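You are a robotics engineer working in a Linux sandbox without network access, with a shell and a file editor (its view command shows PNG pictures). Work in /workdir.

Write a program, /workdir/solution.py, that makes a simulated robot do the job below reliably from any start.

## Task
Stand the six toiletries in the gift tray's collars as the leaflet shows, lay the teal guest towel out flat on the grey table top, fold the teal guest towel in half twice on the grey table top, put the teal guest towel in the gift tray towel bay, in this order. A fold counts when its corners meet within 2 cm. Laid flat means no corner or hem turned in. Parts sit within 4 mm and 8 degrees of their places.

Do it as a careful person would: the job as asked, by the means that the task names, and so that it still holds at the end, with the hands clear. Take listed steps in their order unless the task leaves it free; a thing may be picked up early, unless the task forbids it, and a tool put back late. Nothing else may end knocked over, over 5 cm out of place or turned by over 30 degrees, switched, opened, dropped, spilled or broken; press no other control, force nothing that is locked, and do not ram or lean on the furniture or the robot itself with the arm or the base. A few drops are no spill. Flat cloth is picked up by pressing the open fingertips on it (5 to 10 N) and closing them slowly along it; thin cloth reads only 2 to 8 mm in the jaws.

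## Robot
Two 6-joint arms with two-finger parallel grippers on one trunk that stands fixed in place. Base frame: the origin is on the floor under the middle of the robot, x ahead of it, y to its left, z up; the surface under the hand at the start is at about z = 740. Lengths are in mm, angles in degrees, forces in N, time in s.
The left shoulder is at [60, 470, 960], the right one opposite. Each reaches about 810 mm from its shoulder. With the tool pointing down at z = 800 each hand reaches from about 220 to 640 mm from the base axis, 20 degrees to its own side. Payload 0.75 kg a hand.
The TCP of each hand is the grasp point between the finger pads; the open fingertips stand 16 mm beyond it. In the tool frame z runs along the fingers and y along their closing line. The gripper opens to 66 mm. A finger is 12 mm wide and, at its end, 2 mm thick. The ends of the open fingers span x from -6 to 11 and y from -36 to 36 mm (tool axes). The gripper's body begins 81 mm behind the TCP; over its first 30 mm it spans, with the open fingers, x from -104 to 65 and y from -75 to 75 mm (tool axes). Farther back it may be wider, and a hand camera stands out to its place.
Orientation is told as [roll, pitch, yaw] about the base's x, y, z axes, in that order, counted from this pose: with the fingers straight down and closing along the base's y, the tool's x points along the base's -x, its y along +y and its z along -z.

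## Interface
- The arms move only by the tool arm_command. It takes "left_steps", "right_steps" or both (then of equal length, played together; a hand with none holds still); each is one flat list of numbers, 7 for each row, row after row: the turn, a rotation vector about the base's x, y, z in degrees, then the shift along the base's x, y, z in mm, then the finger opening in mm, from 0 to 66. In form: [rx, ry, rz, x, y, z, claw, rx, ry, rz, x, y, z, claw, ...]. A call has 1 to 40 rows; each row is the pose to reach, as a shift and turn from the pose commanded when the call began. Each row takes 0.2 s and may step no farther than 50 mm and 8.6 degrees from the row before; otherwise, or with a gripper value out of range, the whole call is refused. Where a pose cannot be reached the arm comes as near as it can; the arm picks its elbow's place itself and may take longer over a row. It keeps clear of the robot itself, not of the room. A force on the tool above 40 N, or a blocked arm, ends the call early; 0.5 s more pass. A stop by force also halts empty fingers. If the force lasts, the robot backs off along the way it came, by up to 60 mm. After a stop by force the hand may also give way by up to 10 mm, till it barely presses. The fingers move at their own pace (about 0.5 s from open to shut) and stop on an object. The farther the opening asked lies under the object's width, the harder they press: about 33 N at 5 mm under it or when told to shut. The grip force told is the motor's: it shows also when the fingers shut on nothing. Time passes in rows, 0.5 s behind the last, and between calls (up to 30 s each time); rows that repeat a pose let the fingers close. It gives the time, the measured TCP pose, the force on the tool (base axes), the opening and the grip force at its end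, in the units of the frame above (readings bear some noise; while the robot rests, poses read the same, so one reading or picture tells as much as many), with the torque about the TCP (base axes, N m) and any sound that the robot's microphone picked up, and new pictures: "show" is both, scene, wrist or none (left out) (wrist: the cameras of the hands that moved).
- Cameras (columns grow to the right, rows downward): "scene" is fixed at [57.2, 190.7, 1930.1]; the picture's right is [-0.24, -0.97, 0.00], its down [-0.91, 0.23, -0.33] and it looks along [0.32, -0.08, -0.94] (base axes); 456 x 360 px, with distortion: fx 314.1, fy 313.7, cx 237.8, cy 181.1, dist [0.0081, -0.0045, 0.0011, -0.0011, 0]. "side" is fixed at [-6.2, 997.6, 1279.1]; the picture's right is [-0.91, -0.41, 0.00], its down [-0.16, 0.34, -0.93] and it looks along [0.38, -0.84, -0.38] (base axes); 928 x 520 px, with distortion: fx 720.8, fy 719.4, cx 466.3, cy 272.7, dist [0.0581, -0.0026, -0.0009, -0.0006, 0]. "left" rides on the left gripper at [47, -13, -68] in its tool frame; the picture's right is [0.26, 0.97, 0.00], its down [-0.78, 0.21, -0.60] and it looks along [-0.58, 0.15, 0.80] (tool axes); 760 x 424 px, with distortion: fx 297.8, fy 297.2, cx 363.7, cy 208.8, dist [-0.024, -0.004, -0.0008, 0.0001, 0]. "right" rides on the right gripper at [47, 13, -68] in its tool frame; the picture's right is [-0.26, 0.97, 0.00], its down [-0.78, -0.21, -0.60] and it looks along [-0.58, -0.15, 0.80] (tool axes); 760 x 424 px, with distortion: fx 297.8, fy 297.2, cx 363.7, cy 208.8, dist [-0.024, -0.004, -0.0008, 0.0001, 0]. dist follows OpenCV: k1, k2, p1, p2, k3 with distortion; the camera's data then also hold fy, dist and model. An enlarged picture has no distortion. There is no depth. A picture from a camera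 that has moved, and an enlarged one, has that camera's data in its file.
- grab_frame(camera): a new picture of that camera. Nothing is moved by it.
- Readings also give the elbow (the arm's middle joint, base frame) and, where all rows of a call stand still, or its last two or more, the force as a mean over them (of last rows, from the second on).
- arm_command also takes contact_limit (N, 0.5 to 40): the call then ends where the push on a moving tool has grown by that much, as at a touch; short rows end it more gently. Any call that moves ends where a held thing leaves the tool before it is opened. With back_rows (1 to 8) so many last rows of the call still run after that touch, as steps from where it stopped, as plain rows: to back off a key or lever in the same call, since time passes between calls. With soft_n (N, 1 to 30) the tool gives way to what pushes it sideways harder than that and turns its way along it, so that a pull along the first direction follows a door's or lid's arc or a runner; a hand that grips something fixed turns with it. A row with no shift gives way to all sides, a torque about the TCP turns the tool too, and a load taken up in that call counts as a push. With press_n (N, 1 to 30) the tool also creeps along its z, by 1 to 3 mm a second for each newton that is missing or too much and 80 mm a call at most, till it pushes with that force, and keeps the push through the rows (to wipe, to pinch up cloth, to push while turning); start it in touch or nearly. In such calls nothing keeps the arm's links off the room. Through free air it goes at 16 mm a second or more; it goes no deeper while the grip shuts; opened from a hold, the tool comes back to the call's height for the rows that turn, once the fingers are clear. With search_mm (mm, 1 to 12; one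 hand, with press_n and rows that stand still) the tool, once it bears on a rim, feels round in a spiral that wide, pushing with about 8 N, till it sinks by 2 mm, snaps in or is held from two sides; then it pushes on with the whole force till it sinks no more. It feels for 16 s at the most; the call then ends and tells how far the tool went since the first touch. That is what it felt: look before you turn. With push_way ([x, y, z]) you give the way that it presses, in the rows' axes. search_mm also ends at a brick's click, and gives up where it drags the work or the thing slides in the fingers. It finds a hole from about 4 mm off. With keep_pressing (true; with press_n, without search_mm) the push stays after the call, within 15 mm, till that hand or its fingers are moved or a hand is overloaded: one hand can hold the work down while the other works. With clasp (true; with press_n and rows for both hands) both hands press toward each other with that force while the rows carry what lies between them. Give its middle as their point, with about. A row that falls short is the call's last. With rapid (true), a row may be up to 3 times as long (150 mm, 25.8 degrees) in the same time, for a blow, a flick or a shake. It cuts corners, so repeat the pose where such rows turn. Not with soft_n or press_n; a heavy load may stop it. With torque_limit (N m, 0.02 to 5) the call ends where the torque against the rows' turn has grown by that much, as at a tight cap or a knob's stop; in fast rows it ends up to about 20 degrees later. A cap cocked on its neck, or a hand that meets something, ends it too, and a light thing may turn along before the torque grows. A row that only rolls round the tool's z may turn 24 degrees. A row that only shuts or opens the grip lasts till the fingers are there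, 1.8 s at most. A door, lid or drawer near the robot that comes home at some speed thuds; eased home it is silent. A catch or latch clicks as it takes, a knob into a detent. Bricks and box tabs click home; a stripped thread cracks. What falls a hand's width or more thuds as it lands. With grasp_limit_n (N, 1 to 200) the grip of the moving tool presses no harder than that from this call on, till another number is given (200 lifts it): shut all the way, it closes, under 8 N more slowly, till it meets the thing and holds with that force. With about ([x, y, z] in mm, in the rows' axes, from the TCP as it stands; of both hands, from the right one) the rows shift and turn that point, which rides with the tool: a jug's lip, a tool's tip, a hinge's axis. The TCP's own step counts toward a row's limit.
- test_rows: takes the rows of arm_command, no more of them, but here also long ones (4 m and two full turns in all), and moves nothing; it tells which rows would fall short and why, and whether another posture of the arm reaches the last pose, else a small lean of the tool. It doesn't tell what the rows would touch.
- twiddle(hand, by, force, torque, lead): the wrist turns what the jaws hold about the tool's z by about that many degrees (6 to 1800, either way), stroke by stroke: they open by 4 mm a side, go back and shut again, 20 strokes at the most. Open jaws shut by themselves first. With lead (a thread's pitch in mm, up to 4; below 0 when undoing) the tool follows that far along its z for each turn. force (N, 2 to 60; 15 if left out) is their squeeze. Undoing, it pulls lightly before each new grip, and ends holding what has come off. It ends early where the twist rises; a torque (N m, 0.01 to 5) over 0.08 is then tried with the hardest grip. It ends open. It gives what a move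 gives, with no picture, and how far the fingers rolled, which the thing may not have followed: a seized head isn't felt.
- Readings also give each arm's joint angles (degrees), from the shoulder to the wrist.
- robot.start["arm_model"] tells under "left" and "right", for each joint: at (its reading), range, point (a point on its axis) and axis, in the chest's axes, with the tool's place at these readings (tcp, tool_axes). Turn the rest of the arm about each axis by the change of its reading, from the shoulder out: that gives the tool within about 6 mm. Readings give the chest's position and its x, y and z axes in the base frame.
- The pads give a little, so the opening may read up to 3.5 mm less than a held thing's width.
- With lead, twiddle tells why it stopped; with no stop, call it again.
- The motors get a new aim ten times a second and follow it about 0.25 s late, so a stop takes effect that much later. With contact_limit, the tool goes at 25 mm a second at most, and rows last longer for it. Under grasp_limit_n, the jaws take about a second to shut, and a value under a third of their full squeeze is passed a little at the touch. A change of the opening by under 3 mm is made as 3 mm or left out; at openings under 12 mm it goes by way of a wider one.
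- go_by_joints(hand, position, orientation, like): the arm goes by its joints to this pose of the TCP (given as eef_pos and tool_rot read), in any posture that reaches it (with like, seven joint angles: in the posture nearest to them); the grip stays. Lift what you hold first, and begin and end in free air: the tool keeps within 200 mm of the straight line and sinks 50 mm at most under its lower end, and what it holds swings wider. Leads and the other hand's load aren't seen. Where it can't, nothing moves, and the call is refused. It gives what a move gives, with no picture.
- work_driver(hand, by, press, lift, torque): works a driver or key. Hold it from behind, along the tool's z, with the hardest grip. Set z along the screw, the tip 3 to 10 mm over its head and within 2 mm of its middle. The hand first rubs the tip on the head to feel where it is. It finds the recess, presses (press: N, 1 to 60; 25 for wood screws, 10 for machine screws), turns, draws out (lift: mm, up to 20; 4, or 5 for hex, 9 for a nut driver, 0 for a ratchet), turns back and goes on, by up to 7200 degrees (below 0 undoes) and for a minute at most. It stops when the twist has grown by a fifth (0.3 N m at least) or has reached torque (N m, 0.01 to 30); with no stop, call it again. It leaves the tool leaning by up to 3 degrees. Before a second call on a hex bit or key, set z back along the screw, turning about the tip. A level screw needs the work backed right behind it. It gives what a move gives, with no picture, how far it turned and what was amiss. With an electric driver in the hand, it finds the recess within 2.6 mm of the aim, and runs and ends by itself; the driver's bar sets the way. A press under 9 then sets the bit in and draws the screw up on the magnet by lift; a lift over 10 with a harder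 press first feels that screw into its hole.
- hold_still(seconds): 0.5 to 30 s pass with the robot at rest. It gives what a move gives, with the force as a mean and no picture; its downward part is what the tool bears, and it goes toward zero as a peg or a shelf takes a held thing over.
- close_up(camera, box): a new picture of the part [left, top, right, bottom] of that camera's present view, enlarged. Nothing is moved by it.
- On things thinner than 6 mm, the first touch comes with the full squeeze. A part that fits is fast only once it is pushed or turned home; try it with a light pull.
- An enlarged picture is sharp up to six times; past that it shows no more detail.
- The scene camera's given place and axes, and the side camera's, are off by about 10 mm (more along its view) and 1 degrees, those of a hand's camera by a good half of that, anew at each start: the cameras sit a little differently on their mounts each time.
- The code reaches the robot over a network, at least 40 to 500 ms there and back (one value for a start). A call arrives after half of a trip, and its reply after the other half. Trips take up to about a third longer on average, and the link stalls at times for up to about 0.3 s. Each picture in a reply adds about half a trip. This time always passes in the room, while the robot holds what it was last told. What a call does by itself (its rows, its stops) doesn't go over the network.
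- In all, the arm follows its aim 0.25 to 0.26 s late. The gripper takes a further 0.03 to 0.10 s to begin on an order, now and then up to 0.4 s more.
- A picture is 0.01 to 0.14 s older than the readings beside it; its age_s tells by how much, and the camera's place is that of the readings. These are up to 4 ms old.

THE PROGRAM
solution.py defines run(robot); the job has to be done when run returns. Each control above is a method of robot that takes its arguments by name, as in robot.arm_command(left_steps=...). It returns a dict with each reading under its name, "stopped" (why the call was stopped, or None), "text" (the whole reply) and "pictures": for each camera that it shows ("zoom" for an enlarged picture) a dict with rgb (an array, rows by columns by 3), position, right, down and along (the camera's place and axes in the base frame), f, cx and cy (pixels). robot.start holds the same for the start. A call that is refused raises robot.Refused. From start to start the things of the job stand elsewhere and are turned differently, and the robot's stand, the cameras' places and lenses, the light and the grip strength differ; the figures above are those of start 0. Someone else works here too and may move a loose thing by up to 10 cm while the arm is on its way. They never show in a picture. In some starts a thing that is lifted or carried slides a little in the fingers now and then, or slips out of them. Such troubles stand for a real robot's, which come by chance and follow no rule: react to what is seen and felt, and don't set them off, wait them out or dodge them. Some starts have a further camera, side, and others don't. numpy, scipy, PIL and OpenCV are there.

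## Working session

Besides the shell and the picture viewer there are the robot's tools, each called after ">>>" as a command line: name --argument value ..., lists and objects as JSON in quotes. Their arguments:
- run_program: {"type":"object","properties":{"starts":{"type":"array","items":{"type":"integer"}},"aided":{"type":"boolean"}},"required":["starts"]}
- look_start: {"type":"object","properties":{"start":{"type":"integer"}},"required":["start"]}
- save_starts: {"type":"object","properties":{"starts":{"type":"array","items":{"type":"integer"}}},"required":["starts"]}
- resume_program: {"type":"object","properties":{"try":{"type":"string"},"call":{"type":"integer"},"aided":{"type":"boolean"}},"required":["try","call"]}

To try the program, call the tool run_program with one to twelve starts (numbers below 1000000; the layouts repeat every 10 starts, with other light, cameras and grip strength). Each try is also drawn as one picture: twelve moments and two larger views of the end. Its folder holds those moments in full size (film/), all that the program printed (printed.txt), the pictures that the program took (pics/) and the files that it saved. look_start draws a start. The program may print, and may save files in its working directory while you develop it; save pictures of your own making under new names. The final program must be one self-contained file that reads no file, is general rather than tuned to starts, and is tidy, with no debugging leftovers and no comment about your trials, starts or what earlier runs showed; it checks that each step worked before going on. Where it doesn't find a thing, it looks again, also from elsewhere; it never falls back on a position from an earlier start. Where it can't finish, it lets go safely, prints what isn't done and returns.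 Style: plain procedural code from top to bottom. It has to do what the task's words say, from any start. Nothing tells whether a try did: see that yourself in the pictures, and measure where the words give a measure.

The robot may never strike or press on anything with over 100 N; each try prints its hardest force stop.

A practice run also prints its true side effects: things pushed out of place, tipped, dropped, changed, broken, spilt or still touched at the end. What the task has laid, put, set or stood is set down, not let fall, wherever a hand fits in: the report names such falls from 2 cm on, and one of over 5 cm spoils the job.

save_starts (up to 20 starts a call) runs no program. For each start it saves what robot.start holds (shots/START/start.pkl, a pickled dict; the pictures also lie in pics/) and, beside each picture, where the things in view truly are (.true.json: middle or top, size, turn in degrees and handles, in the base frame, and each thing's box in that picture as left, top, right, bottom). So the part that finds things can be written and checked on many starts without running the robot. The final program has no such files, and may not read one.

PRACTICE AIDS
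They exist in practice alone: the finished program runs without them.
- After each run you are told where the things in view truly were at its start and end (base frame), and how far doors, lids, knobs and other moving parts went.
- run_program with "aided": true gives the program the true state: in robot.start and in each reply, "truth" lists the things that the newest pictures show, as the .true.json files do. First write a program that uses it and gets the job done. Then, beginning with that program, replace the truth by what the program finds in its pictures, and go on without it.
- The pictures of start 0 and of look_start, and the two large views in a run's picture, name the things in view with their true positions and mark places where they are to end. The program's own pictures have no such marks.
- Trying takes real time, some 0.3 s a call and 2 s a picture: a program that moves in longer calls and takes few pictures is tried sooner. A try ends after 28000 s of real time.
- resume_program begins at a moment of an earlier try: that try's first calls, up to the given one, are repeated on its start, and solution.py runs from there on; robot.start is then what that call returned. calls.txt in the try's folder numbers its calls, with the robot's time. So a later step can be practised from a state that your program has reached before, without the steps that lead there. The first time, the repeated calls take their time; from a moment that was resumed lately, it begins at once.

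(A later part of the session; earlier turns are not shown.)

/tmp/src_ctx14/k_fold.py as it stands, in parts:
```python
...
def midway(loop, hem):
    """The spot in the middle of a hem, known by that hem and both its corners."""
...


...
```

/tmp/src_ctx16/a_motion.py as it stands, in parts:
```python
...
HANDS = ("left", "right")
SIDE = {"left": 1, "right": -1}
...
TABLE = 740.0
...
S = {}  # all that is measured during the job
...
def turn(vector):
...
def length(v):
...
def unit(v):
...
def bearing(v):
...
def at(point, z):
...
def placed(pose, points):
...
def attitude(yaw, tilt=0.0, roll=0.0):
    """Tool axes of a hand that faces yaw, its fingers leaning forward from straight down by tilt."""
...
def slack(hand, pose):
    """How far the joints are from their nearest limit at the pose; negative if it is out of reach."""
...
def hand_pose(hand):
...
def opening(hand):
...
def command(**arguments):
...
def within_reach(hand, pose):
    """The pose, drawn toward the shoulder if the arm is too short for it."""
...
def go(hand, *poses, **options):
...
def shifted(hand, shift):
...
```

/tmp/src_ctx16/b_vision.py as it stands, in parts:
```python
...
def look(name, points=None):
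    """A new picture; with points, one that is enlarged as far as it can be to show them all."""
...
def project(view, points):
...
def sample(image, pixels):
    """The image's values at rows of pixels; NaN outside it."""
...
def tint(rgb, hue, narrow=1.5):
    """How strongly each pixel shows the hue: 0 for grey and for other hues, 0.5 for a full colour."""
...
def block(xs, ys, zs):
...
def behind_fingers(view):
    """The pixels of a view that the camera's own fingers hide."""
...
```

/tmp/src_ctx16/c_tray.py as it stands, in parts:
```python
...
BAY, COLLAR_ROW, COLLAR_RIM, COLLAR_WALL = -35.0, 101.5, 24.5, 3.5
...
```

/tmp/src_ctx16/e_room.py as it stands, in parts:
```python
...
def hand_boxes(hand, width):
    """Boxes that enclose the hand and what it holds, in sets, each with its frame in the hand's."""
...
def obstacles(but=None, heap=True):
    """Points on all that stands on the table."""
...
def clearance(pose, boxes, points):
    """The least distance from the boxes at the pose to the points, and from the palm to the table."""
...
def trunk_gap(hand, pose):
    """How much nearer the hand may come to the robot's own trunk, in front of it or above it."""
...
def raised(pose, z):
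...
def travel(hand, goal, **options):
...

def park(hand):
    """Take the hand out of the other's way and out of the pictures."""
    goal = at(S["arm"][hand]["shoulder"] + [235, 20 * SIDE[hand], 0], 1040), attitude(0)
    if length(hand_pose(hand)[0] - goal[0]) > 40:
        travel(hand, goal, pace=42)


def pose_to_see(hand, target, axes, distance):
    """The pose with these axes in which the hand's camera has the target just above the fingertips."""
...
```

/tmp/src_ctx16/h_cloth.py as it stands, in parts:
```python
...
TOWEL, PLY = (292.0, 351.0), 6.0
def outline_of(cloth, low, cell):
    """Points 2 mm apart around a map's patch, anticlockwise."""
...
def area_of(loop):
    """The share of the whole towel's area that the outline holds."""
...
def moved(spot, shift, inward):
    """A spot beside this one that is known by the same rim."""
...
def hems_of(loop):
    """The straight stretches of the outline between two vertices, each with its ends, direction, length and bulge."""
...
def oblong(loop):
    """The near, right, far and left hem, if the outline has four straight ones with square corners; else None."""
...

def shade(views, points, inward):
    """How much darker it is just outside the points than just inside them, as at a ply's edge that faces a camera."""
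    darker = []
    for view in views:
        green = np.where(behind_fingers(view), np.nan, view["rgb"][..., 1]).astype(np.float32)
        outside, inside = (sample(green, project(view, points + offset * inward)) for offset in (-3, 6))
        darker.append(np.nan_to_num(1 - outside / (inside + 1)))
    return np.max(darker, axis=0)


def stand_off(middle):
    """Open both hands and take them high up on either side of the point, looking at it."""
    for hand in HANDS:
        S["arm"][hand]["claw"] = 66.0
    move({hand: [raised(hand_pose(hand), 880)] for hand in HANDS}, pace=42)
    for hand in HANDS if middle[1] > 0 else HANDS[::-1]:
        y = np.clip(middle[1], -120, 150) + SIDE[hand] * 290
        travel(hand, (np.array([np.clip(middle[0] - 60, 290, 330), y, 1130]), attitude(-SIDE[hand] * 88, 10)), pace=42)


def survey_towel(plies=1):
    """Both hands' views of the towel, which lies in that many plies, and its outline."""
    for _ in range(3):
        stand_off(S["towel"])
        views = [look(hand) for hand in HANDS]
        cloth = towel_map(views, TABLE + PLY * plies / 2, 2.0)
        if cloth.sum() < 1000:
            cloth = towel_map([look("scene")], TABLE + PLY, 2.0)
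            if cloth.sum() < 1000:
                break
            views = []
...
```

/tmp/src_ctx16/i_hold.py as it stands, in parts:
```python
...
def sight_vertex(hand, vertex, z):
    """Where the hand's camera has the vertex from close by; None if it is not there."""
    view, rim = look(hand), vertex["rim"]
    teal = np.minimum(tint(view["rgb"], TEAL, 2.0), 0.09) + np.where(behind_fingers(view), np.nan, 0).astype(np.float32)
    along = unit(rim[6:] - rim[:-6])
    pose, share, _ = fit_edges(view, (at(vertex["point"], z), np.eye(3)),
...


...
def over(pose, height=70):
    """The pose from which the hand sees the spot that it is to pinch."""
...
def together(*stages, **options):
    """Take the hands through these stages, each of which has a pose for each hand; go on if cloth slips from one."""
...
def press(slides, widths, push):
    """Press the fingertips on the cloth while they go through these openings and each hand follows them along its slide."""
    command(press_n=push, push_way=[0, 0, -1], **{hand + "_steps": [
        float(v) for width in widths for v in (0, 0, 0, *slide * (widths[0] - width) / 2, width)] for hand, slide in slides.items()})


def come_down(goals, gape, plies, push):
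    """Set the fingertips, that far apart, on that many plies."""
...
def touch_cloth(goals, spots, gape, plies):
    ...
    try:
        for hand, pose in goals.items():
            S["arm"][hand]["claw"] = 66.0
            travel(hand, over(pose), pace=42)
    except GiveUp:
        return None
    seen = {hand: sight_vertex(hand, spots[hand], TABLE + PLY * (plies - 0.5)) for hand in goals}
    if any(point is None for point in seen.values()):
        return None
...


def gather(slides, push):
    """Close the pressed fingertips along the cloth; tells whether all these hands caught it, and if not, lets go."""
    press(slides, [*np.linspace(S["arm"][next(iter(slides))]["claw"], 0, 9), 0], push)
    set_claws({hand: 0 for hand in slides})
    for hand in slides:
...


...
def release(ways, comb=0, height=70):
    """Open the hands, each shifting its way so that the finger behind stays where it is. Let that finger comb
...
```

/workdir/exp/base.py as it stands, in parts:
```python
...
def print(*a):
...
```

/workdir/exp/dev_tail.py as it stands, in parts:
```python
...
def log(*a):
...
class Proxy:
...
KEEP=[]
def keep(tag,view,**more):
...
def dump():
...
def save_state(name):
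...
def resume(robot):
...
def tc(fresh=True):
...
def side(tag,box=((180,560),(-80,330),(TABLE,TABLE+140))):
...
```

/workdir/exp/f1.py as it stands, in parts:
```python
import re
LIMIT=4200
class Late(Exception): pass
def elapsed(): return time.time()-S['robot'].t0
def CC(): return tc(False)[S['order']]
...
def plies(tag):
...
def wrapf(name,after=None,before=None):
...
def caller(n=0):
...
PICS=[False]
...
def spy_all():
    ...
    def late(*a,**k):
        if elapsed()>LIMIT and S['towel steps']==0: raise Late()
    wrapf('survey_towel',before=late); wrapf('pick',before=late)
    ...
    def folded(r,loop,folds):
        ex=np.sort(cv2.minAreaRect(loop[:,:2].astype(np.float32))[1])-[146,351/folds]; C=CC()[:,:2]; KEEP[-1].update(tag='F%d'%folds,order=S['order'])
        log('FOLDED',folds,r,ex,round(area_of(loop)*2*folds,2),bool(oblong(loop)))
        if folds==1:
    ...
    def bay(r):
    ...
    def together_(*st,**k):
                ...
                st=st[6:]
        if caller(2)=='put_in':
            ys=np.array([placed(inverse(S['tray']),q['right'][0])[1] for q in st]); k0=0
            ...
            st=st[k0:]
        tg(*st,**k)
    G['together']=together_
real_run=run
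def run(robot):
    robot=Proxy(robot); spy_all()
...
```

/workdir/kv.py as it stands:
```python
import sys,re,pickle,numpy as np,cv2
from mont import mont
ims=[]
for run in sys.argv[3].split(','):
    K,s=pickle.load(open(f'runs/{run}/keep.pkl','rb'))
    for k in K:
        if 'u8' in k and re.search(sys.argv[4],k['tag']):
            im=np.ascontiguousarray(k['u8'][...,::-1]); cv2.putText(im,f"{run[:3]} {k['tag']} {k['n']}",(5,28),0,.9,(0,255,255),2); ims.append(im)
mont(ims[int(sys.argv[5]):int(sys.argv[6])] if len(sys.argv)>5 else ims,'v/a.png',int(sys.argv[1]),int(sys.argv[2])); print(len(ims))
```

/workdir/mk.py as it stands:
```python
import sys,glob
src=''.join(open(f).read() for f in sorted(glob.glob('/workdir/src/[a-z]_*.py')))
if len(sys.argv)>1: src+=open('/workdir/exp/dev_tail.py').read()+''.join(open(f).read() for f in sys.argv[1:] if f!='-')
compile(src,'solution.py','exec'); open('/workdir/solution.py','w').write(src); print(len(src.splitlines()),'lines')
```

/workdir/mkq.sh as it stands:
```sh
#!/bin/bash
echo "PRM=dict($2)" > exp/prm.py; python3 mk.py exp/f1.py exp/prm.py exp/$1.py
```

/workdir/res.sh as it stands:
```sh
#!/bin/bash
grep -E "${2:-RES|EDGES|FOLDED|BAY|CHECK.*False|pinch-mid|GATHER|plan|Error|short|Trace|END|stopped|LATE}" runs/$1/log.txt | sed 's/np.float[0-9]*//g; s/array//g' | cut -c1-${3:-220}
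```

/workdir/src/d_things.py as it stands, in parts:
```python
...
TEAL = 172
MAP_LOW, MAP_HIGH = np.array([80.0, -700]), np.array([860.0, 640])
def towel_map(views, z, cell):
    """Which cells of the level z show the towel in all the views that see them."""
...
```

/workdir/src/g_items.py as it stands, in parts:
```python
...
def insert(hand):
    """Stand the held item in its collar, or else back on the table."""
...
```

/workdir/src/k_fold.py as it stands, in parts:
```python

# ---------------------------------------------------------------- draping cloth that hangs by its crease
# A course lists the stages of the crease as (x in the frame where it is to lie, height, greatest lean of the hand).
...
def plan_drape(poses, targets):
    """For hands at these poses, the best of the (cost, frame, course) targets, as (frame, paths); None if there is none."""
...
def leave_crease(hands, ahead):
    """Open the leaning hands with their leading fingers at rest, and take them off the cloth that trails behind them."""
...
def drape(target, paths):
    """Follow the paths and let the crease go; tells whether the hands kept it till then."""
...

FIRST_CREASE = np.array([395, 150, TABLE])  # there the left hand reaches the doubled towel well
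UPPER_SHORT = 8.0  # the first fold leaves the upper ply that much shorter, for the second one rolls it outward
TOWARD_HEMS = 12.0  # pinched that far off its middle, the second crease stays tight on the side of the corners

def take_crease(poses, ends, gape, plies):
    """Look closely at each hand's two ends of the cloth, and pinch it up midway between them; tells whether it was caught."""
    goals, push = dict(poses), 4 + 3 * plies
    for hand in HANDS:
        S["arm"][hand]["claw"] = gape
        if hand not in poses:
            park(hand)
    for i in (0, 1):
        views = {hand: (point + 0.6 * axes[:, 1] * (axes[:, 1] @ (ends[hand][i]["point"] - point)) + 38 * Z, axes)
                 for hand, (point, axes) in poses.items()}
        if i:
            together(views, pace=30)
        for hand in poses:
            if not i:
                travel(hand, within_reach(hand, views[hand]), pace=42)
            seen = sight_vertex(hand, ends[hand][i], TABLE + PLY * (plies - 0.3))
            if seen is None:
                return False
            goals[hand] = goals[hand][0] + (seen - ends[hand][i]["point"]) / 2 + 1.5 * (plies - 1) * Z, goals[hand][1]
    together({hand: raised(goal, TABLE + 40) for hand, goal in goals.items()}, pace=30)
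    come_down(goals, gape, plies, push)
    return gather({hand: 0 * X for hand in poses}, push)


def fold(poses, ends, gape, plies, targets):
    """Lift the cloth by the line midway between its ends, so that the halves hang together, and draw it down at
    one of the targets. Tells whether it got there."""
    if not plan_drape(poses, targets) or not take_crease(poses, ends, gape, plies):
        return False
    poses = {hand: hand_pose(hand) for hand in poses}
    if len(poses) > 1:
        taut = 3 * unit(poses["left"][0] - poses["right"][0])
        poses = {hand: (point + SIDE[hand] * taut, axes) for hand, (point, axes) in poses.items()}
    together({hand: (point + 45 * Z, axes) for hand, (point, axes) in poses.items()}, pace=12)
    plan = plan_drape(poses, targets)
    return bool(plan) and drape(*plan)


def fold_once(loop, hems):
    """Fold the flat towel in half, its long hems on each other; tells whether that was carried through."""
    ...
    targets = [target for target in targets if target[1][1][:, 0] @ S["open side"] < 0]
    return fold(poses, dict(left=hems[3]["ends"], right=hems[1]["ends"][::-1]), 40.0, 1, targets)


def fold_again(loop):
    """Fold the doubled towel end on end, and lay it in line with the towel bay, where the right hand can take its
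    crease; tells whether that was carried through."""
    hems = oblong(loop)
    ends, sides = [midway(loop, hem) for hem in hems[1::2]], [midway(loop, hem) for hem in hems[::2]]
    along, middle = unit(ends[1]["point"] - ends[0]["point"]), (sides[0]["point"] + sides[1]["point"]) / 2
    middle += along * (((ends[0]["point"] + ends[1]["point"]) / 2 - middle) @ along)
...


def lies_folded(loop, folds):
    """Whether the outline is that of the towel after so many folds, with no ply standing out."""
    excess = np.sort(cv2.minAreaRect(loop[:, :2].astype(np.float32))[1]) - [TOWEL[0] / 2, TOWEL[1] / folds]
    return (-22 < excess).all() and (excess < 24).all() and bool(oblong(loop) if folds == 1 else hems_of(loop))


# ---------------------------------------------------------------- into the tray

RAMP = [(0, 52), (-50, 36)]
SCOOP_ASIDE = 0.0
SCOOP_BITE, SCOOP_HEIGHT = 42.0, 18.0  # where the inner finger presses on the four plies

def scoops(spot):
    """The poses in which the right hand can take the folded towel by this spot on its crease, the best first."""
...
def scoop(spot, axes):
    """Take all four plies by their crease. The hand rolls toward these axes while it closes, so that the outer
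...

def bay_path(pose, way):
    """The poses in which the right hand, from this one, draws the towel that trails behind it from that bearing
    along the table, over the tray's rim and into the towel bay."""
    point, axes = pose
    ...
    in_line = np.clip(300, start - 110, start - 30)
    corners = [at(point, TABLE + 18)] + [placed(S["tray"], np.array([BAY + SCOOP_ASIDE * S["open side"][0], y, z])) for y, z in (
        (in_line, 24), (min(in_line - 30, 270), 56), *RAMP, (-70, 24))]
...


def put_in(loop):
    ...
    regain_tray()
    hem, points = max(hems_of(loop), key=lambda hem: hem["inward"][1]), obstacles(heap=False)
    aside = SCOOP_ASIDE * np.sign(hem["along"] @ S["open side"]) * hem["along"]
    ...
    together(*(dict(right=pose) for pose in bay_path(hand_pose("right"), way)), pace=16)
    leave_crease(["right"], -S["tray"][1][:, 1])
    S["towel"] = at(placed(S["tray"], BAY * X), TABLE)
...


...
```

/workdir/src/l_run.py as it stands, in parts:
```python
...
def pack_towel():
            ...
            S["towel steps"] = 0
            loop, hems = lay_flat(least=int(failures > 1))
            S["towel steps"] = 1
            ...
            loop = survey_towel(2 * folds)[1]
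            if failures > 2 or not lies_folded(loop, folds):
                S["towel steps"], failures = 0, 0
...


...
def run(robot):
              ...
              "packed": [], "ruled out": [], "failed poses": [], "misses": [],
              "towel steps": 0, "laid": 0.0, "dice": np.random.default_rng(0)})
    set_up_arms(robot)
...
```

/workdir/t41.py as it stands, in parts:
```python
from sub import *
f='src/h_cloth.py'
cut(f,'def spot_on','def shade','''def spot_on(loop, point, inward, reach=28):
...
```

```bash
cd /workdir && cat > /tmp/ed2.py <<'E'
def sub(f,a,b):
    s=open(f).read(); assert s.count(a)==1,(f,a,s.count(a)); open(f,'w').write(s.replace(a,b))
def between(f,a,b,new):
    s=open(f).read(); i=s.index(a); j=s.index(b,i); open(f,'w').write(s[:i]+new+s[j:])
f='src/k_fold.py'
between(f,'FIRST_CREASE = ','def fold_once','''FIRST_CREASE = np.array([395, 150, TABLE])  # there the left hand reaches the doubled towel well
UPPER_SHORT = 3.0  # the first fold leaves the upper ply that much shorter, for the second one rolls it outward
TOWARD_HEMS = 10.0  # pinched that far off its middle, the second crease stays tight on the side of the corners
EVEN = {1: (-16, 8), 2: (-7, 10)}  # for so many plies, how much longer than the lower half the upper one may be


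def take_crease(poses, ends, gape, plies):
    """Look closely at each hand's two ends of the cloth, and pinch it up midway between them; tells whether it was caught."""
    goals, push = dict(poses), 4 + 3 * plies
    for hand in HANDS:
        S["arm"][hand]["claw"] = gape
        if hand not in poses:
            park(hand)
    for i in (0, 1):
        views = {hand: (point + 0.5 * axes[:, 1] * (axes[:, 1] @ (ends[hand][i]["point"] - point)) + 50 * Z, axes)
                 for hand, (point, axes) in poses.items()}
        if i:
            together(views, pace=30)
        for hand in poses:
            if not i and not arrive(hand, within_reach(hand, views[hand])):
                return False
            seen = sight_vertex(hand, ends[hand][i], TABLE + PLY * (plies - 0.3))
            if seen is None:
                return False
            goals[hand] = goals[hand][0] + (seen - ends[hand][i]["point"]) / 2 + 1.5 * (plies - 1) * Z, goals[hand][1]
    together({hand: raised(goal, TABLE + 40) for hand, goal in goals.items()}, pace=30)
    come_down(goals, gape, plies, push)
    return gather({hand: 0 * X for hand in poses}, push)


def halves(hand, along, plies):
    """How far the cloth that the hand has lifted a little reaches against this direction and along it, as near
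    to its corners as the hand's camera sees both ends; None if it does not."""
    view, point, aside = look(hand), at(hand_pose(hand)[0], TABLE + PLY * plies / 2), np.cross(along, Z)
    aside *= np.sign(aside @ (S["open side"] if plies > 1 else SIDE[hand] * Y))
    teal, ways, found = seen_teal(view), np.arange(50.0, 200), []
    for offset in 50 * (plies - 1) - np.arange(0, 71, 10):
        rows = sample(teal, project(view, point + offset * aside + np.array([-ways, ways])[..., None] * along))
        lasts = [np.flatnonzero(row > 0.035).max(initial=0) for row in rows]
        if all(last and (row[last + 1:last + 6] <= 0.035).all() for row, last in zip(rows, lasts)):
            found.append(ways[lasts])
    return np.median(found[:3], axis=0) if found else None


def drag_flat(hand, end, along):
    """Press the fingertips on this end of the doubled towel and drag it away, so that the hump behind pulls out."""
    pose = at(end - 22 * along, TABLE + 1.5 * PLY), hand_pose(hand)[1]
    together({hand: raised(pose, TABLE + 75)}, pace=30)
    come_down({hand: pose}, 14.0, 2, 8)
    go(hand, shifted(hand, min(150, S["left edge"] - 20 - end[1]) * along), pace=12, press_n=8, push_way=[0, 0, -1])
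    S["arm"][hand]["lag"] = np.zeros(6)
    go(hand, shifted(hand, 60 * Z), pace=15)


def fold(poses, ends, gape, plies, targets):
    """Lift the cloth by the line midway between its ends, the second of which is to lie on top, so that the halves
    hang together, and draw it down at one of the targets. If the halves are uneven, lay it back instead.
    Tells whether it got there."""
    if not plan_drape(poses, targets) or not take_crease(poses, ends, gape, plies):
        return False
    poses = {hand: hand_pose(hand) for hand in poses}
    if len(poses) > 1:
        taut = 3 * unit(poses["left"][0] - poses["right"][0])
        poses = {hand: (point + SIDE[hand] * taut, axes) for hand, (point, axes) in poses.items()}
    together({hand: (point + (45 + 15 * plies) * Z, axes) for hand, (point, axes) in poses.items()}, pace=12)
    along = unit(sum(last["point"] - first["point"] for first, last in ends.values()))
    reaches = [reach for reach in (halves(hand, along, plies) for hand in poses) if reach is not None]
    least, most = np.array(EVEN[plies]) * max(1, S["uneven"] / 5)
    if all(least <= upper - lower <= most for lower, upper in reaches):
        plan = plan_drape(poses, targets)
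        return bool(plan) and drape(*plan)
    S["uneven"] += 1
    together({hand: (point - 30 * along + 10 * plies * Z, axes) for hand, (point, axes) in poses.items()}, pace=12)
    release({hand: 0 * X for hand in poses}, height=50)
    if plies > 1:
        drag_flat("left", poses["left"][0] + reaches[0][1] * along, along)
    return False


''')
sub(f,'''    return fold(poses, dict(left=hems[3]["ends"], right=hems[1]["ends"][::-1]), 40.0, 1, targets)''','''    ends = {hand: sorted(hem["ends"], key=lambda end: end["point"] @ S["open side"]) for hand, hem in zip(HANDS, hems[:0:-2])}
    return fold(poses, ends, 40.0, 1, targets)''')
sub(f,'''    hems = oblong(loop)
    ends, sides = [midway(loop, hem) for hem in hems[1::2]], [midway(loop, hem) for hem in hems[::2]]
''','''    spots = [midway(loop, side) for side in box_sides(loop)]
    ends, sides = spots[1::2], spots[::2]
''')
between(f,'def lies_folded','# ------','''def lies_folded(loop, folds):
    """Whether the outline is that of the towel after so many folds, with no ply standing out."""
    size = np.array([side["length"] for side in box_sides(loop)[1::-1]])
    excess = size - [TOWEL[0] / 2, TOWEL[1] / folds]
    return (-15 < excess).all() and (excess < 24).all() and area_of(loop) * np.prod(TOWEL) > 0.86 * np.prod(size)


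''')
between(f,'RAMP = ','SCOOP_BITE, ','''SCOOP_ASIDE = 10.0  # the folded towel is drawn from that far off its middle, on the side of the corners
''')
sub(f,'def bay_path(pose, way):','def bay_path(pose, way, aside):')
sub(f,'''    along the table, over the tray's rim and into the towel bay."""''','''    along the table, over the tray's rim and into the towel bay, that far aside from the bay's middle."""''')
sub(f,'''np.array([BAY + SCOOP_ASIDE * S["open side"][0], y, z])''','''np.array([BAY + aside, y, z])''')
sub(f,'*RAMP, ','(0, 52), (-50, 36), ')
between(f,'    hem, points = max(hems_of(loop)','    leave_crease(["right"]','''    crease, points, options = box_sides(loop)[1], obstacles(heap=False), []
    way = bearing(-crease["inward"])
    for aside in np.array([SCOOP_ASIDE, 0, -SCOOP_ASIDE / 2]) * S["open side"][0]:
        spot = moved(midway(loop, crease), aside * crease["along"], crease["inward"])
        options += [(aside, spot, pose[1]) for _, pose in scoops(spot) if all(
            slack("right", here) > 0 and clearance(here, hand_boxes(None, 12), points) > 1
            for here in bay_path(pose, way, aside)[1:])]
    if not options or not scoop(*options[0][1:]):
        return False
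    together(*(dict(right=pose) for pose in bay_path(hand_pose("right"), way, options[0][0])), pace=16)
''')
sub('src/h_cloth.py','def shade(','''def box_sides(loop):
    """The near, right, far and left side of the least box around the outline, in the form of hems."""
    box = np.insert(cv2.boxPoints(cv2.minAreaRect(loop[:, :2].astype(np.float32))).astype(float), 2, TABLE, axis=1)
    corners = sorted(box, key=lambda corner: (bearing(corner - box.mean(0)) - 90) % 360)
    return [dict(ends=(dict(point=a), dict(point=b)), along=unit(b - a), inward=np.cross(Z, unit(b - a)), length=length(b - a))
            for a, b in zip(corners, corners[1:] + corners[:1])]


def seen_teal(view):
    """How teal each pixel of a hand's view is; NaN behind its fingers."""
    return tint(view["rgb"], TEAL, 2.0) + np.where(behind_fingers(view), np.nan, 0).astype(np.float32)


def shade(''')
sub('src/i_hold.py','''    teal = np.minimum(tint(view["rgb"], TEAL, 2.0), 0.09) + np.where(behind_fingers(view), np.nan, 0).astype(np.float32)
    along = unit(rim[6:] - rim[:-6])''','''    teal, along = np.minimum(seen_teal(view), 0.09), unit(rim[6:] - rim[:-6])''')
sub('src/i_hold.py','''    try:
        for hand, pose in goals.items():
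            S["arm"][hand]["claw"] = 66.0
            travel(hand, over(pose), pace=42)
    except GiveUp:
        return None
''','''    for hand, pose in goals.items():
        S["arm"][hand]["claw"] = 66.0
        if not arrive(hand, over(pose)):
            return None
''')
sub('src/e_room.py','def park(hand):','''def arrive(hand, goal):
    """Take the hand to the goal if there is a clear way; tells whether there was."""
    try:
        travel(hand, goal, pace=42)
    except GiveUp:
        return False
    return True


def park(hand):''')
sub('src/l_run.py','least=int(failures > 1)','least=int(failures > 0)')
sub('src/l_run.py','if failures > 2 or not','if failures > 3 or not')
sub('src/l_run.py','"towel steps": 0, ','"towel steps": 0, "uneven": 0, ')
E
python3 /tmp/ed2.py && python3 chk.py && python3 - <<'E'
exec(open('dev.py').read())
print([1,2,3,4][:0:-2])
def rect(c,a,b,yaw):
    m=np.zeros((400,700),np.uint8); cv2.fillConvexPoly(m,((placed((np.r_[c,0],turn(Z*yaw)),np.array([[-a,-b,0],[-a,b,0],[a,b,0],[a,-b,0]])/2)[:,:2]-MAP_LOW)/2)[:,::-1].astype(np.int32),1); return outline_of(m>0,MAP_LOW,2.0)
for a,b,yaw in ((150,355,0),(150,355,12),(150,355,-12),(150,190,20),(150,190,-20)):
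    l=rect((400,100),a,b,yaw); print([(s['inward'][:2].round(1).tolist(),round(s['length'])) for s in box_sides(l)],lies_folded(l,1),lies_folded(l,2))
E
```

```text
dups []
unused []
unused local arrive {None}
unused local stand_clear {None}
long [2226, 2234]
[4, 2]
[([1.0, 0.0], 354), ([0.0, 1.0], 150), ([-1.0, 0.0], 354), ([0.0, -1.0], 150)] True False
[([1.0, 0.2], 358), ([-0.2, 1.0], 152), ([-1.0, -0.2], 358), ([0.2, -1.0], 152)] True False
[([1.0, -0.2], 358), ([0.2, 1.0], 152), ([-1.0, 0.2], 358), ([-0.2, -1.0], 152)] True False
[([0.9, 0.3], 190), ([-0.3, 0.9], 150), ([-0.9, -0.3], 190), ([0.3, -0.9], 150)] False True
[([0.9, -0.3], 190), ([0.3, 0.9], 150), ([-0.9, 0.3], 190), ([-0.3, -0.9], 150)] False True
```

```bash
cd /workdir && python3 - <<'E'
s=open('exp/f1.py').read()
s=s.replace('LIMIT=4200','LIMIT=2600').replace("if elapsed()>LIMIT and S['towel steps']==0: raise Late()","if elapsed()>LIMIT+700*(S['towel steps']>0): raise Late()")
i=s.index("        if caller(2)=='put_in':"); j=s.index("        tg(*st,**k)\n    G['together']")
s=s[:i]+s[j:]
s=s.replace("real_run=run\n",'''    hv=halves; lk=look; last={}
    def look_(*a): last['v']=lk(*a); return last['v']
    G['look']=look_
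    def halves_(hand,along,n):
        r=hv(hand,along,n); C=CC(); p=hand_pose(hand)[0]; keep('halves%d'%n,last['v'],C=C,along=along,hand=hand,open=S['open side'])
        if n==1: d=np.sort((C[[0,3] if hand=='left' else [1,2]]-p)@along); t=(round(d[1]+d[0]),d.round().tolist())
        else: d=(C[S['ABCD']]-p)@along; t=(round(d[3]+d[0]),round(d[2]+d[1]),(C[S['ABCD']]-at(p,TABLE)).round().astype(int).tolist())
        log('RESH',n,hand,r,None if r is None else r[1]-r[0],'true',t,round(p[2]-TABLE),opening(hand)); return r
    G['halves']=halves_
    wrapf('drag_flat',lambda r,*a:(tc(),plies('dragged')),lambda *a:(tc(),plies('released')))
    lf=lies_folded
    def lf_(loop,folds):
        r=lf(loop,folds)
        if folds==2 and S.get('pictured')!=S.get('fold2s'):
            S['pictured']=S.get('fold2s'); sd=box_sides(loop)[3]; c=max((e['point'] for e in sd['ends']),key=lambda p:p@S['open side']); inw=unit(sd['inward']+sd['along']*np.sign(sd['along']@-S['open side']))
            t=at(c+22*inw,TABLE+12)
            for tilt,dist in ((-18,190),(8,170),(30,170)):
                try:
                    g=pose_to_see('left',t,attitude(bearing(inw),tilt),dist)
                    if slack('left',g)>1 and trunk_gap('left',g)>-5 and arrive('left',g):
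                        keep('corner%d'%tilt,look('left',t+block((-42,42),(-42,42),(0,))),C=CC()[S['ABCD']],box=box_sides(loop),open=S['open side'],target=t)
                    else: log('no view',tilt,slack('left',g),trunk_gap('left',g))
                except Exception: log(traceback.format_exc())
            dump()
            if elapsed()<1650: log('FORCED again'); return False
        return r
    G['lies_folded']=lf_
    wrapf('fold_again',lambda r,*a:S.update(fold2s=S.get('fold2s',0)+1))
real_run=run
''')
s=s.replace(",bool(oblong(loop)))",",round(area_of(loop)*np.prod(TOWEL)/np.prod([q['length'] for q in box_sides(loop)[:2]]),2),round(bearing(box_sides(loop)[0]['inward'])))")
open('exp/f2.py','w').write(s)
E
python3 mk.py exp/f2.py && grep -n "def caller" -A4 exp/f2.py
```

```text
2757 lines
18:def caller(n=0):
19-    f=sys._getframe(1)
20-    while f.f_code.co_name in('w','together_','gathered'): f=f.f_back
21-    return f.f_code.co_name
22-PICS=[False]
```

```bash
cd /workdir && cat > exp/u2.py <<'E'

def run(robot):
    robot=Proxy(robot); resume(robot); spy_all(); PICS[0]=False; robot.t0-=1700
    S.update({'towel steps':2,'near edge':228.,'left edge':748.,'open side':X,'uneven':0})
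    try:
        views=[look(h) for h in HANDS]; loop=outline_of(towel_map(views,TABLE+PLY,2.0),MAP_LOW,2.0); KEEP.append({})
        lies_folded(loop,1)
        good=EVEN[2]; EVEN[2]=(100,101)
        for trial in range(3):
            if fold_again(loop): break
            EVEN[2]=good
            side('after',((300,650),(-60,480),(TABLE,TABLE+30)))
            loop=survey_towel(2)[1]
            if not lies_folded(loop,1): return
        loop=survey_towel(4)[1]; lies_folded(loop,2)
    except Exception: log(traceback.format_exc()); print('failed')
    finally: log('END',robot.n); dump(); save_state('state.pkl')
E
python3 mk.py exp/f2.py exp/u2.py
```

```text
2774 lines
```

>>> resume_program --try "062_start11" --call 464 --aided true

```text
start 11: the program ran to its end; ended at 856 s after 64 calls; force stops 0; side effects: none; picture: runs/075_start11/film.png
truly, at the start (base frame, mm): small shower gel bottle middle [383.0, 390.0, 783.0], turned 75.0 degrees; small bath foam bottle middle [301.0, 250.0, 783.0], turned -65.0 degrees; rose soap carton middle [551.0, 297.0, 775.0], turned 161.0 degrees; body butter jar middle [328.0, 551.0, 760.0], turned -42.0 degrees; lip balm stick middle [395.0, 243.0, 773.0], turned -49.0 degrees; bath oil vial middle [421.0, 338.0, 772.0], turned -77.0 degrees; teal guest towel middle [494.0, 59.0, 763.0], its own corners [[453.0, 135.0, 743.0], [442.0, 30.0, 743.0], [499.0, -85.0, 743.0], [501.0, 133.0, 751.0]], 22% lying open; grey table top top [578.0, 50.0, 740.0], turned 90.0 degrees; gift tray towel bay top [378.0, -260.0, 746.0], turned 90.0 degrees; gift tray middle [413.0, -260.0, 755.0], turned -90.0 degrees; gift set leaflet middle [715.0, -3.0, 873.0], turned -100.0 degrees
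truly, at the end (base frame, mm): small shower gel bottle middle [515.0, -148.0, 789.0], turned 121.0 degrees; small bath foam bottle middle [515.0, -188.0, 789.0], turned 10.0 degrees; rose soap carton middle [516.0, -242.0, 781.0], turned 90.0 degrees; body butter jar middle [515.0, -301.0, 766.0], turned -133.0 degrees; lip balm stick middle [516.0, -344.0, 779.0], turned -47.0 degrees; bath oil vial middle [515.0, -375.0, 778.0], turned -62.0 degrees; teal guest towel middle [494.0, 306.0, 746.0], its own corners [[571.0, 482.0, 749.0], [570.0, 481.0, 743.0], [560.0, 122.0, 743.0], [559.0, 131.0, 750.0]], 51% lying open; grey table top top [578.0, 50.0, 740.0], turned 90.0 degrees; gift tray towel bay top [378.0, -260.0, 746.0], turned 90.0 degrees; gift tray middle [413.0, -260.0, 755.0], turned -90.0 degrees
```

```bash
cd /workdir; ./res.sh 075_start11 'RES|FOLDED|pinch-mid|GATHER|plan|Error|short|Trace|END|sight|drag_flat|no view' 260; python3 kv.py 3 620 075_start11 'after|halves|corner'
```

```text
FOLDED 1 True [ 6.  10.7] 1.03 0.96 -1
RES1 far-near [1. 2.] [-1.  3.] z [743. 743. 750. 749.]
#469 grab_frame left look<look_<look_<sight_vertex<sight_vertex_
   sight left [467.3 -42.  740. ] -> [462.7 -41.3 740. ] true [542. -40. 750.]
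#471 grab_frame left look<look_<look_<sight_vertex<sight_vertex_
   sight left [474.1 318.  740. ] -> [470.9 317.5 740. ] true [546. 315. 743.]
   GATHER take_crease 10 True [('l', 8.8)]
   pinch-mid [('l', ([-66.9,  -1.6]))]
RESULT take_crease True 478 1768
RESH 2 left [140. 146.] 6.0 true (6, -3, [[69, -137, 10], [71, -144, 3], [74, 138, 3], [75, 140, 9]]) 55 8.1
RESreleased spread 274.0 ABCD [[-2, -132, 10], [-2, -138, 3], [2, 136, 3], [2, 136, 9]] [546.0, 126.0] [('l', [480.0, 103.0, 815.0], 42.1)]
#485 t=783 real=1812 move<together<together_<drag_flat l n=6 [482.2 258.7 822.2] F=[11.3 -6.4 -2.8] o=42.1 g=0.0    
#489 t=788 real=1826 press<come_down<w<drag_flat l n=5 [484.  258.8 742.7] F=[-3.2  0.7 11.6] o=13.9 g=0.0 {'press_n': 8, 'push_way': [0, 0, -1]}   
#490 t=792 real=1844 move<drag_flat<w l n=13 [496.2 395.1 742.5] F=[ 6.9 -5.  11.1] o=14.7 g=1.7 {'press_n': 8, 'push_way': [0, 0, -1]}   
#491 t=793 real=1850 move<drag_flat<w l n=4 [484.2 406.6 786. ] F=[-1.2 -0.2 -6.6] o=14.1 g=0.0    
RESdragged spread 360.0 ABCD [[-1, -174, 10], [0, -182, 3], [1, 178, 3], [1, 178, 9]] [556.0, 224.0] [('l', [484.0, 407.0, 786.0], 14.1)]
RESULT fold_again False 492 1851
FOLDED 1 True [ 4. 11.] 1.02 0.97 0
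RES1 far-near [0. 1.] [-1.  7.] z [743. 743. 750. 749.]
#501 grab_frame left look<look_<look_<sight_vertex<sight_vertex_
   sight left [479.  44. 740.] -> [478.8  48.3 740. ] true [555.  50. 750.]
#503 grab_frame left look<look_<look_<sight_vertex<sight_vertex_
   sight left [479. 404. 740.] -> [476.6 404.9 740. ] true [557. 402. 743.]
   GATHER take_crease 10 True [('l', 9.4)]
   pinch-mid [('l', ([-69.3,   3.3]))]
RESULT take_crease True 509 1928
RESH 2 left [130. 119.] -11.0 true (-12, -22, [[64, -125, 10], [66, -134, 3], [77, 112, 3], [77, 113, 9]]) 73 8.8
RESreleased spread 247.3 ABCD [[-7, -117, 10], [-6, -125, 3], [6, 121, 3], [6, 122, 9]] [561.0, 215.0] [('l', [492.0, 193.0, 818.0], 41.9)]
#516 t=837 real=1989 move<together<together_<drag_flat l n=5 [490.7 323.2 819.4] F=[11.5 -4.9 -3.5] o=41.9 g=0.0    
#519 t=842 real=2002 press<come_down<w<drag_flat l n=5 [496.1 320.2 743.4] F=[-8.4  2.4 12.5] o=13.8 g=0.0 {'press_n': 8, 'push_way': [0, 0, -1]}   
#520 t=845 real=2021 move<drag_flat<w l n=13 [502.7 458.3 743.1] F=[ 7.9 -5.  11.1] o=13.8 g=0.1 {'press_n': 8, 'push_way': [0, 0, -1]}   
#521 t=846 real=2027 move<drag_flat<w l n=4 [489.9 470.  786.5] F=[-1.1  0.4 -5.3] o=13.8 g=0.0    
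RESdragged spread 360.2 ABCD [[-6, -173, 10], [-5, -182, 3], [5, 177, 3], [6, 178, 9]] [565.0, 304.0] [('l', [490.0, 470.0, 786.0], 13.8)]
RESULT fold_again False 522 2028
FOLDED 1 False [ 4.3 29.2] 1.04 0.94 -2
RES1 far-near [1. 1.] [-1.  9.] z [743. 743. 750. 749.]
END 528
4
```

View /workdir/v/a.png

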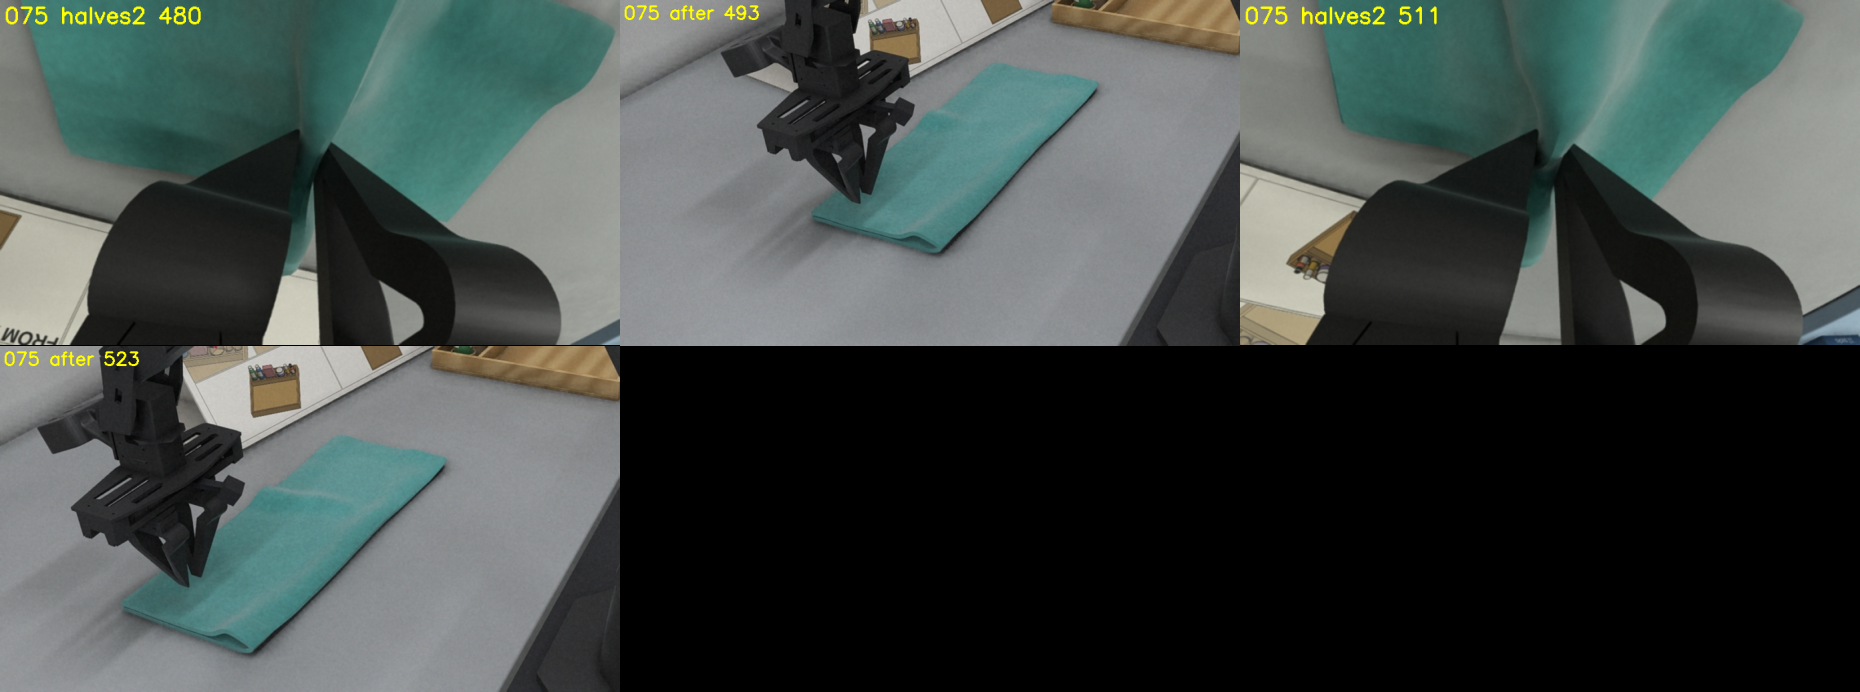

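```bash
cd /workdir && grep -E "^#(47[2-9]|48[0-4]|50[4-9]|51[0-3]) " runs/075_start11/log.txt | cut -c1-230
```

```text
#472 t=765 real=1725 move<together<together_<take_crease l n=4 [474.4 136.5 781.3] F=[-11.3   9.5   1. ] o=60.0 g=0.0    
#473 t=766 real=1726 move<together<together_<come_down l n=1 [480.1 140.  770.7] F=[-11.1   8.7   2.3] o=60.0 g=0.0    
#474 t=766 real=1727 move<settle<come_down<w l n=1 [479.  137.9 770.5] F=[-12.4   9.5   2.1] o=60.0 g=0.0    
#475 t=768 real=1731 move<together<together_<come_down l n=4 [477.6 137.2 750.4] F=[ 2.2 -3.6  4.2] o=60.0 g=0.1    
#476 t=770 real=1740 press<come_down<w<take_crease l n=5 [478.9 136.  743.3] F=[-8.7  7.  13. ] o=59.8 g=0.0 {'press_n': 10, 'push_way': [0, 0, -1]}   
#477 t=773 real=1760 press<gather<w<w l n=10 [480.2 134.9 743.7] F=[ 0.4 -0.7 11.5] o=8.8 g=29.5 {'press_n': 10, 'push_way': [0, 0, -1]}   
#478 t=774 real=1768 set_claws<gather<w<w l n=2 [480.1 134.9 743.6] F=[ 0.1 -0.5 12.4] o=8.8 g=29.8    
#479 t=776 real=1782 move<together<together_<fold l n=7 [473.6 139.9 795.1] F=[-1.3  0.7 -5.4] o=8.1 g=27.1    
#480 grab_frame left look<look_<look_<halves<halves_
#481 t=778 real=1795 move<together<together_<fold l n=4 [478.3 105.3 768.3] F=[-12.4  10.7   3.1] o=8.1 g=27.2    
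#482 t=779 real=1803 move<together<together_<release l n=4 [478.1 104.7 769.2] F=[-3.4  2.8 -4.4] o=42.1 g=0.1    
#483 t=780 real=1808 move<together<together_<release l n=4 [479.6 103.4 814.6] F=[ 1.   0.2 -5.6] o=42.1 g=0.0    
#484 grab_frame scene tc<<lambda><w<fold<fold_again
#504 t=815 real=1890 move<together<together_<take_crease l n=3 [487.5 224.7 782.1] F=[-11.5   7.    1.9] o=59.5 g=0.0    
#505 t=816 real=1892 move<together<together_<come_down l n=1 [490.4 226.5 771.3] F=[-10.7   5.8   2.6] o=59.5 g=0.0    
#506 t=818 real=1895 move<together<together_<come_down l n=4 [488.  227.5 749.2] F=[ 2.9 -1.9  3. ] o=59.5 g=0.2    
#507 t=819 real=1903 press<come_down<w<take_crease l n=5 [489.3 227.1 743.2] F=[-2.6  2.2 13.9] o=59.5 g=0.1 {'press_n': 10, 'push_way': [0, 0, -1]}   
#508 t=822 real=1918 press<gather<w<w l n=10 [490.9 225.8 743.6] F=[-1.7  1.8  3.1] o=21.3 g=2.5 {'press_n': 10, 'push_way': [0, 0, -1]} stopped in row 6 (left hand): the held thing left the tool; the commanded pose is now the mea
#509 t=823 real=1928 set_claws<gather<w<w l n=2 [491.2 224.3 745.7] F=[-4.9  3.1  2.2] o=9.4 g=31.9    
#510 t=825 real=1941 move<together<together_<fold l n=7 [490.3 225.  812.7] F=[ 0.2 -0.9 -5.9] o=8.8 g=30.0    
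#511 grab_frame left look<look_<look_<halves<halves_
#512 t=827 real=1953 move<together<together_<fold l n=5 [491.5 195.5 770.6] F=[-10.2   7.6   3.4] o=8.8 g=30.2    
#513 t=833 real=1980 move<together<together_<release l n=4 [492.1 194.7 773.5] F=[-4.   2.8 -3.3] o=41.9 g=0.0    
```

```bash
cd /workdir && grep -E "press<gather" runs/073_*/log.txt | grep -c . ; grep -E "press<gather" runs/073_*/log.txt | grep stopped | cut -c1-250; for s in 14 32 33 34 35 39; do echo $s; grep -B4 "GATHER take_crease 10" runs/073_start$s/log.txt | grep -E "press|set_claws" | cut -c1-200; done
```

```text
167
runs/073_start34/log.txt:#365 t=569 real=673 press<gather<w<w r n=10 [ 391.  -185.7  740.9] F=[3.6 3.6 1.6] o=4.6 g=0.7 {'press_n': 7, 'push_way': [0, 0, -1]} stopped in row 8 (right hand): the held thing left the tool; the commanded pose is now the 
runs/073_start34/log.txt:#429 t=696 real=1142 press<gather<w<w l n=10 [350.2  90.3 747.7] F=[ 2.  -2.5  3. ] o=16.6 g=1.6 {'press_n': 7, 'push_way': [0, 0, -1]} stopped in row 4 (left hand): the held thing left the tool; the commanded pose is now the
runs/073_start36/log.txt:#630 t=1050 real=2373 press<gather<w<w l n=10 [429.  270.2 742.9] F=[ 2.9 -1.8  3.7] o=6.0 g=1.8 r n=10 [442.4 -45.7 743.3] F=[4.1 3.7 2.4] o=6.2 g=2.4 {'press_n': 7, 'push_way': [0, 0, -1]} stopped in row 8 (left hand): the 
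runs/073_start37/log.txt:#320 t=452 real=562 press<gather<w<w r n=10 [ 439.9 -110.3  739.5] F=[-1.7 -1.   0.9] o=15.2 g=0.0 {'press_n': 7, 'push_way': [0, 0, -1]} stopped in row 6 (right hand): the held thing left the tool; the commanded pose is now 
runs/073_start37/log.txt:#419 t=638 real=1259 press<gather<w<w r n=10 [501.4  -8.2 747.3] F=[10.1 10.2 -0.2] o=11.2 g=1.0 {'press_n': 7, 'push_way': [0, 0, -1]} stopped in row 7 (right hand): the held thing left the tool; the commanded pose is now th
runs/073_start37/log.txt:#887 t=1554 real=3598 press<gather<w<w l n=10 [430.1 255.1 746.4] F=[-2.6  0.9  2.7] o=4.3 g=0.1 {'press_n': 7, 'push_way': [0, 0, -1]} stopped in row 8 (left hand): the held thing left the tool; the commanded pose is now the
runs/073_start37/log.txt:#917 t=1610 real=3718 press<gather<w<w r n=10 [332.2 111.4 744.4] F=[-0.6 -3.6  1.1] o=7.8 g=5.4 {'press_n': 7, 'push_way': [0, 0, -1]} stopped in row 7 (right hand): the held thing left the tool; the commanded pose is now th
runs/073_start38/log.txt:#485 t=879 real=1901 press<gather<w<w l n=10 [471.5 254.5 747. ] F=[ 5.1 -2.4  3.6] o=21.4 g=1.6 r n=10 [348.5 120.9 753.1] F=[-1.3 -5.   0. ] o=21.2 g=0.2 {'press_n': 7, 'push_way': [0, 0, -1]} stopped in row 3 (left hand): 
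runs/073_start38/log.txt:#580 t=1087 real=2472 press<gather<w<w l n=10 [478.6 253.7 741. ] F=[ 4.3 -2.6  1.2] o=25.3 g=0.1 {'press_n': 7, 'push_way': [0, 0, -1]} stopped in row 4 (left hand): the held thing left the tool; the commanded pose is now th
runs/073_start38/log.txt:#675 t=1303 real=3118 press<gather<w<w l n=10 [290.6  57.4 740.4] F=[-2.5  4.7  0.6] o=5.3 g=2.4 {'press_n': 7, 'push_way': [0, 0, -1]} stopped in row 8 (left hand): the held thing left the tool; the commanded pose is now the
runs/073_start39/log.txt:#289 t=426 real=523 press<gather<w<w r n=10 [ 471.  -288.3  743.4] F=[2.4 2.1 0.9] o=15.2 g=0.0 {'press_n': 7, 'push_way': [0, 0, -1]} stopped in row 6 (right hand): the held thing left the tool; the commanded pose is now the
14
#743 t=1445 real=3388 press<come_down<w<take_crease l n=5 [279.7  45.8 747.1] F=[-2.5  4.3 13.8] o=60.0 g=0.1 {'press_n': 10, 'push_way': [0, 0, -1]}   
#744 t=1448 real=3408 press<gather<w<w l n=10 [281.4  45.3 747.3] F=[ 0.4 -2.  12.2] o=8.4 g=31.9 {'press_n': 10, 'push_way': [0, 0, -1]}   
#745 t=1450 real=3413 set_claws<gather<w<w l n=2 [281.4  45.4 747.3] F=[ 0.5 -2.6 12.7] o=8.4 g=31.9    
32
#493 t=726 real=1331 press<come_down<w<take_crease l n=5 [482.  107.1 746.8] F=[-7.6  7.3 11.7] o=59.8 g=0.1 {'press_n': 10, 'push_way': [0, 0, -1]}   
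#494 t=736 real=1383 press<gather<w<w l n=10 [485.2 100.9 746.9] F=[ 6.5 -5.5 12.6] o=9.0 g=17.7 {'press_n': 10, 'push_way': [0, 0, -1]}   
#495 t=737 real=1388 set_claws<gather<w<w l n=2 [485.2 100.9 746.9] F=[ 4.6 -4.7 12.5] o=9.0 g=18.2    
33
#420 t=652 real=1101 press<come_down<w<take_crease l n=5 [479.3 118.4 743.2] F=[-4.7  2.4 14.3] o=59.8 g=0.0 {'press_n': 10, 'push_way': [0, 0, -1]}   
#421 t=655 real=1117 press<gather<w<w l n=10 [482.  118.2 742.9] F=[ 0.5 -1.2 13.1] o=11.4 g=20.0 {'press_n': 10, 'push_way': [0, 0, -1]}   
#422 t=656 real=1123 set_claws<gather<w<w l n=2 [482.  118.2 742.9] F=[ 1.4 -1.5 12.9] o=11.4 g=20.4    
34
#733 t=1335 real=2988 press<come_down<w<take_crease l n=5 [284.2  36.3 747. ] F=[-0.8  0.6 15.2] o=59.8 g=0.0 {'press_n': 10, 'push_way': [0, 0, -1]}   
#734 t=1339 real=3002 press<gather<w<w l n=10 [285.4  34.2 747.1] F=[-1.   1.4 11.2] o=10.3 g=25.5 {'press_n': 10, 'push_way': [0, 0, -1]}   
#735 t=1340 real=3008 set_claws<gather<w<w l n=2 [285.4  34.1 747.2] F=[-1.4  1.1 11.5] o=10.3 g=25.8    
35
#462 t=692 real=1266 press<come_down<w<take_crease l n=5 [262.7  57.  744.7] F=[-2.1  4.3 16.3] o=59.7 g=0.1 {'press_n': 10, 'push_way': [0, 0, -1]}   
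#463 t=696 real=1288 press<gather<w<w l n=10 [263.2  55.1 744.6] F=[ 1.6 -0.6 12.5] o=10.7 g=23.8 {'press_n': 10, 'push_way': [0, 0, -1]}   
#464 t=697 real=1294 set_claws<gather<w<w l n=2 [263.2  55.1 744.6] F=[ 0.6  0.2 12.7] o=10.7 g=23.7    
39
#441 t=735 real=1499 press<come_down<w<take_crease l n=5 [484.2 111.  745.9] F=[-3.8  3.3 13.3] o=60.0 g=0.0 {'press_n': 10, 'push_way': [0, 0, -1]}   
#442 t=740 real=1527 press<gather<w<w l n=10 [484.9 107.7 745.6] F=[-6.4  5.8 13.5] o=9.5 g=30.2 {'press_n': 10, 'push_way': [0, 0, -1]}   
#443 t=741 real=1534 set_claws<gather<w<w l n=2 [484.9 107.7 745.6] F=[-4.6  5.2 13. ] o=9.5 g=29.2    
```

```bash
cd /workdir && cat > /tmp/ed3.py <<'E'
exec(open('/tmp/ed2.py').read().split("f='src")[0])
sub('src/i_hold.py','''    command(press_n=push''','''    return command(press_n=push''')
sub('src/i_hold.py','''    press(slides, [*np.linspace(S["arm"][next(iter(slides))]["claw"], 0, 9), 0], push)
''','''    for _ in range(3):
        width = max(min(S["arm"][hand]["claw"], opening(hand)) for hand in slides)
        if width < 8 or "held thing" not in (press(slides, [*np.linspace(width, 0, 9), 0], push) or ""):
            break
''')
f='src/k_fold.py'
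sub(f,'''def drag_flat(hand, end, along):
    """Press the fingertips on this end of the doubled towel and drag it away, so that the hump behind pulls out."""
''','''def drag_flat(hand, end, along, distance):
    """Press the fingertips on this end of the doubled towel and drag it that far, so that the hump behind pulls out."""
''')
sub(f,'min(150, S["left edge"] - 20 - end[1])','min(distance, S["left edge"] - 20 - end[1])')
sub(f,'reaches[0][1] * along, along)','reaches[0][1] * along, along, TOWEL[1] + 40 - reaches[0].sum())')
sub('src/h_cloth.py','np.clip(middle[1], -120, 150)','np.clip(middle[1], -120, 240)')
E
python3 /tmp/ed3.py && python3 chk.py && python3 mk.py exp/f2.py
```

```text
dups []
unused []
unused local arrive {None}
unused local stand_clear {None}
long [2229, 2237]
2760 lines
```

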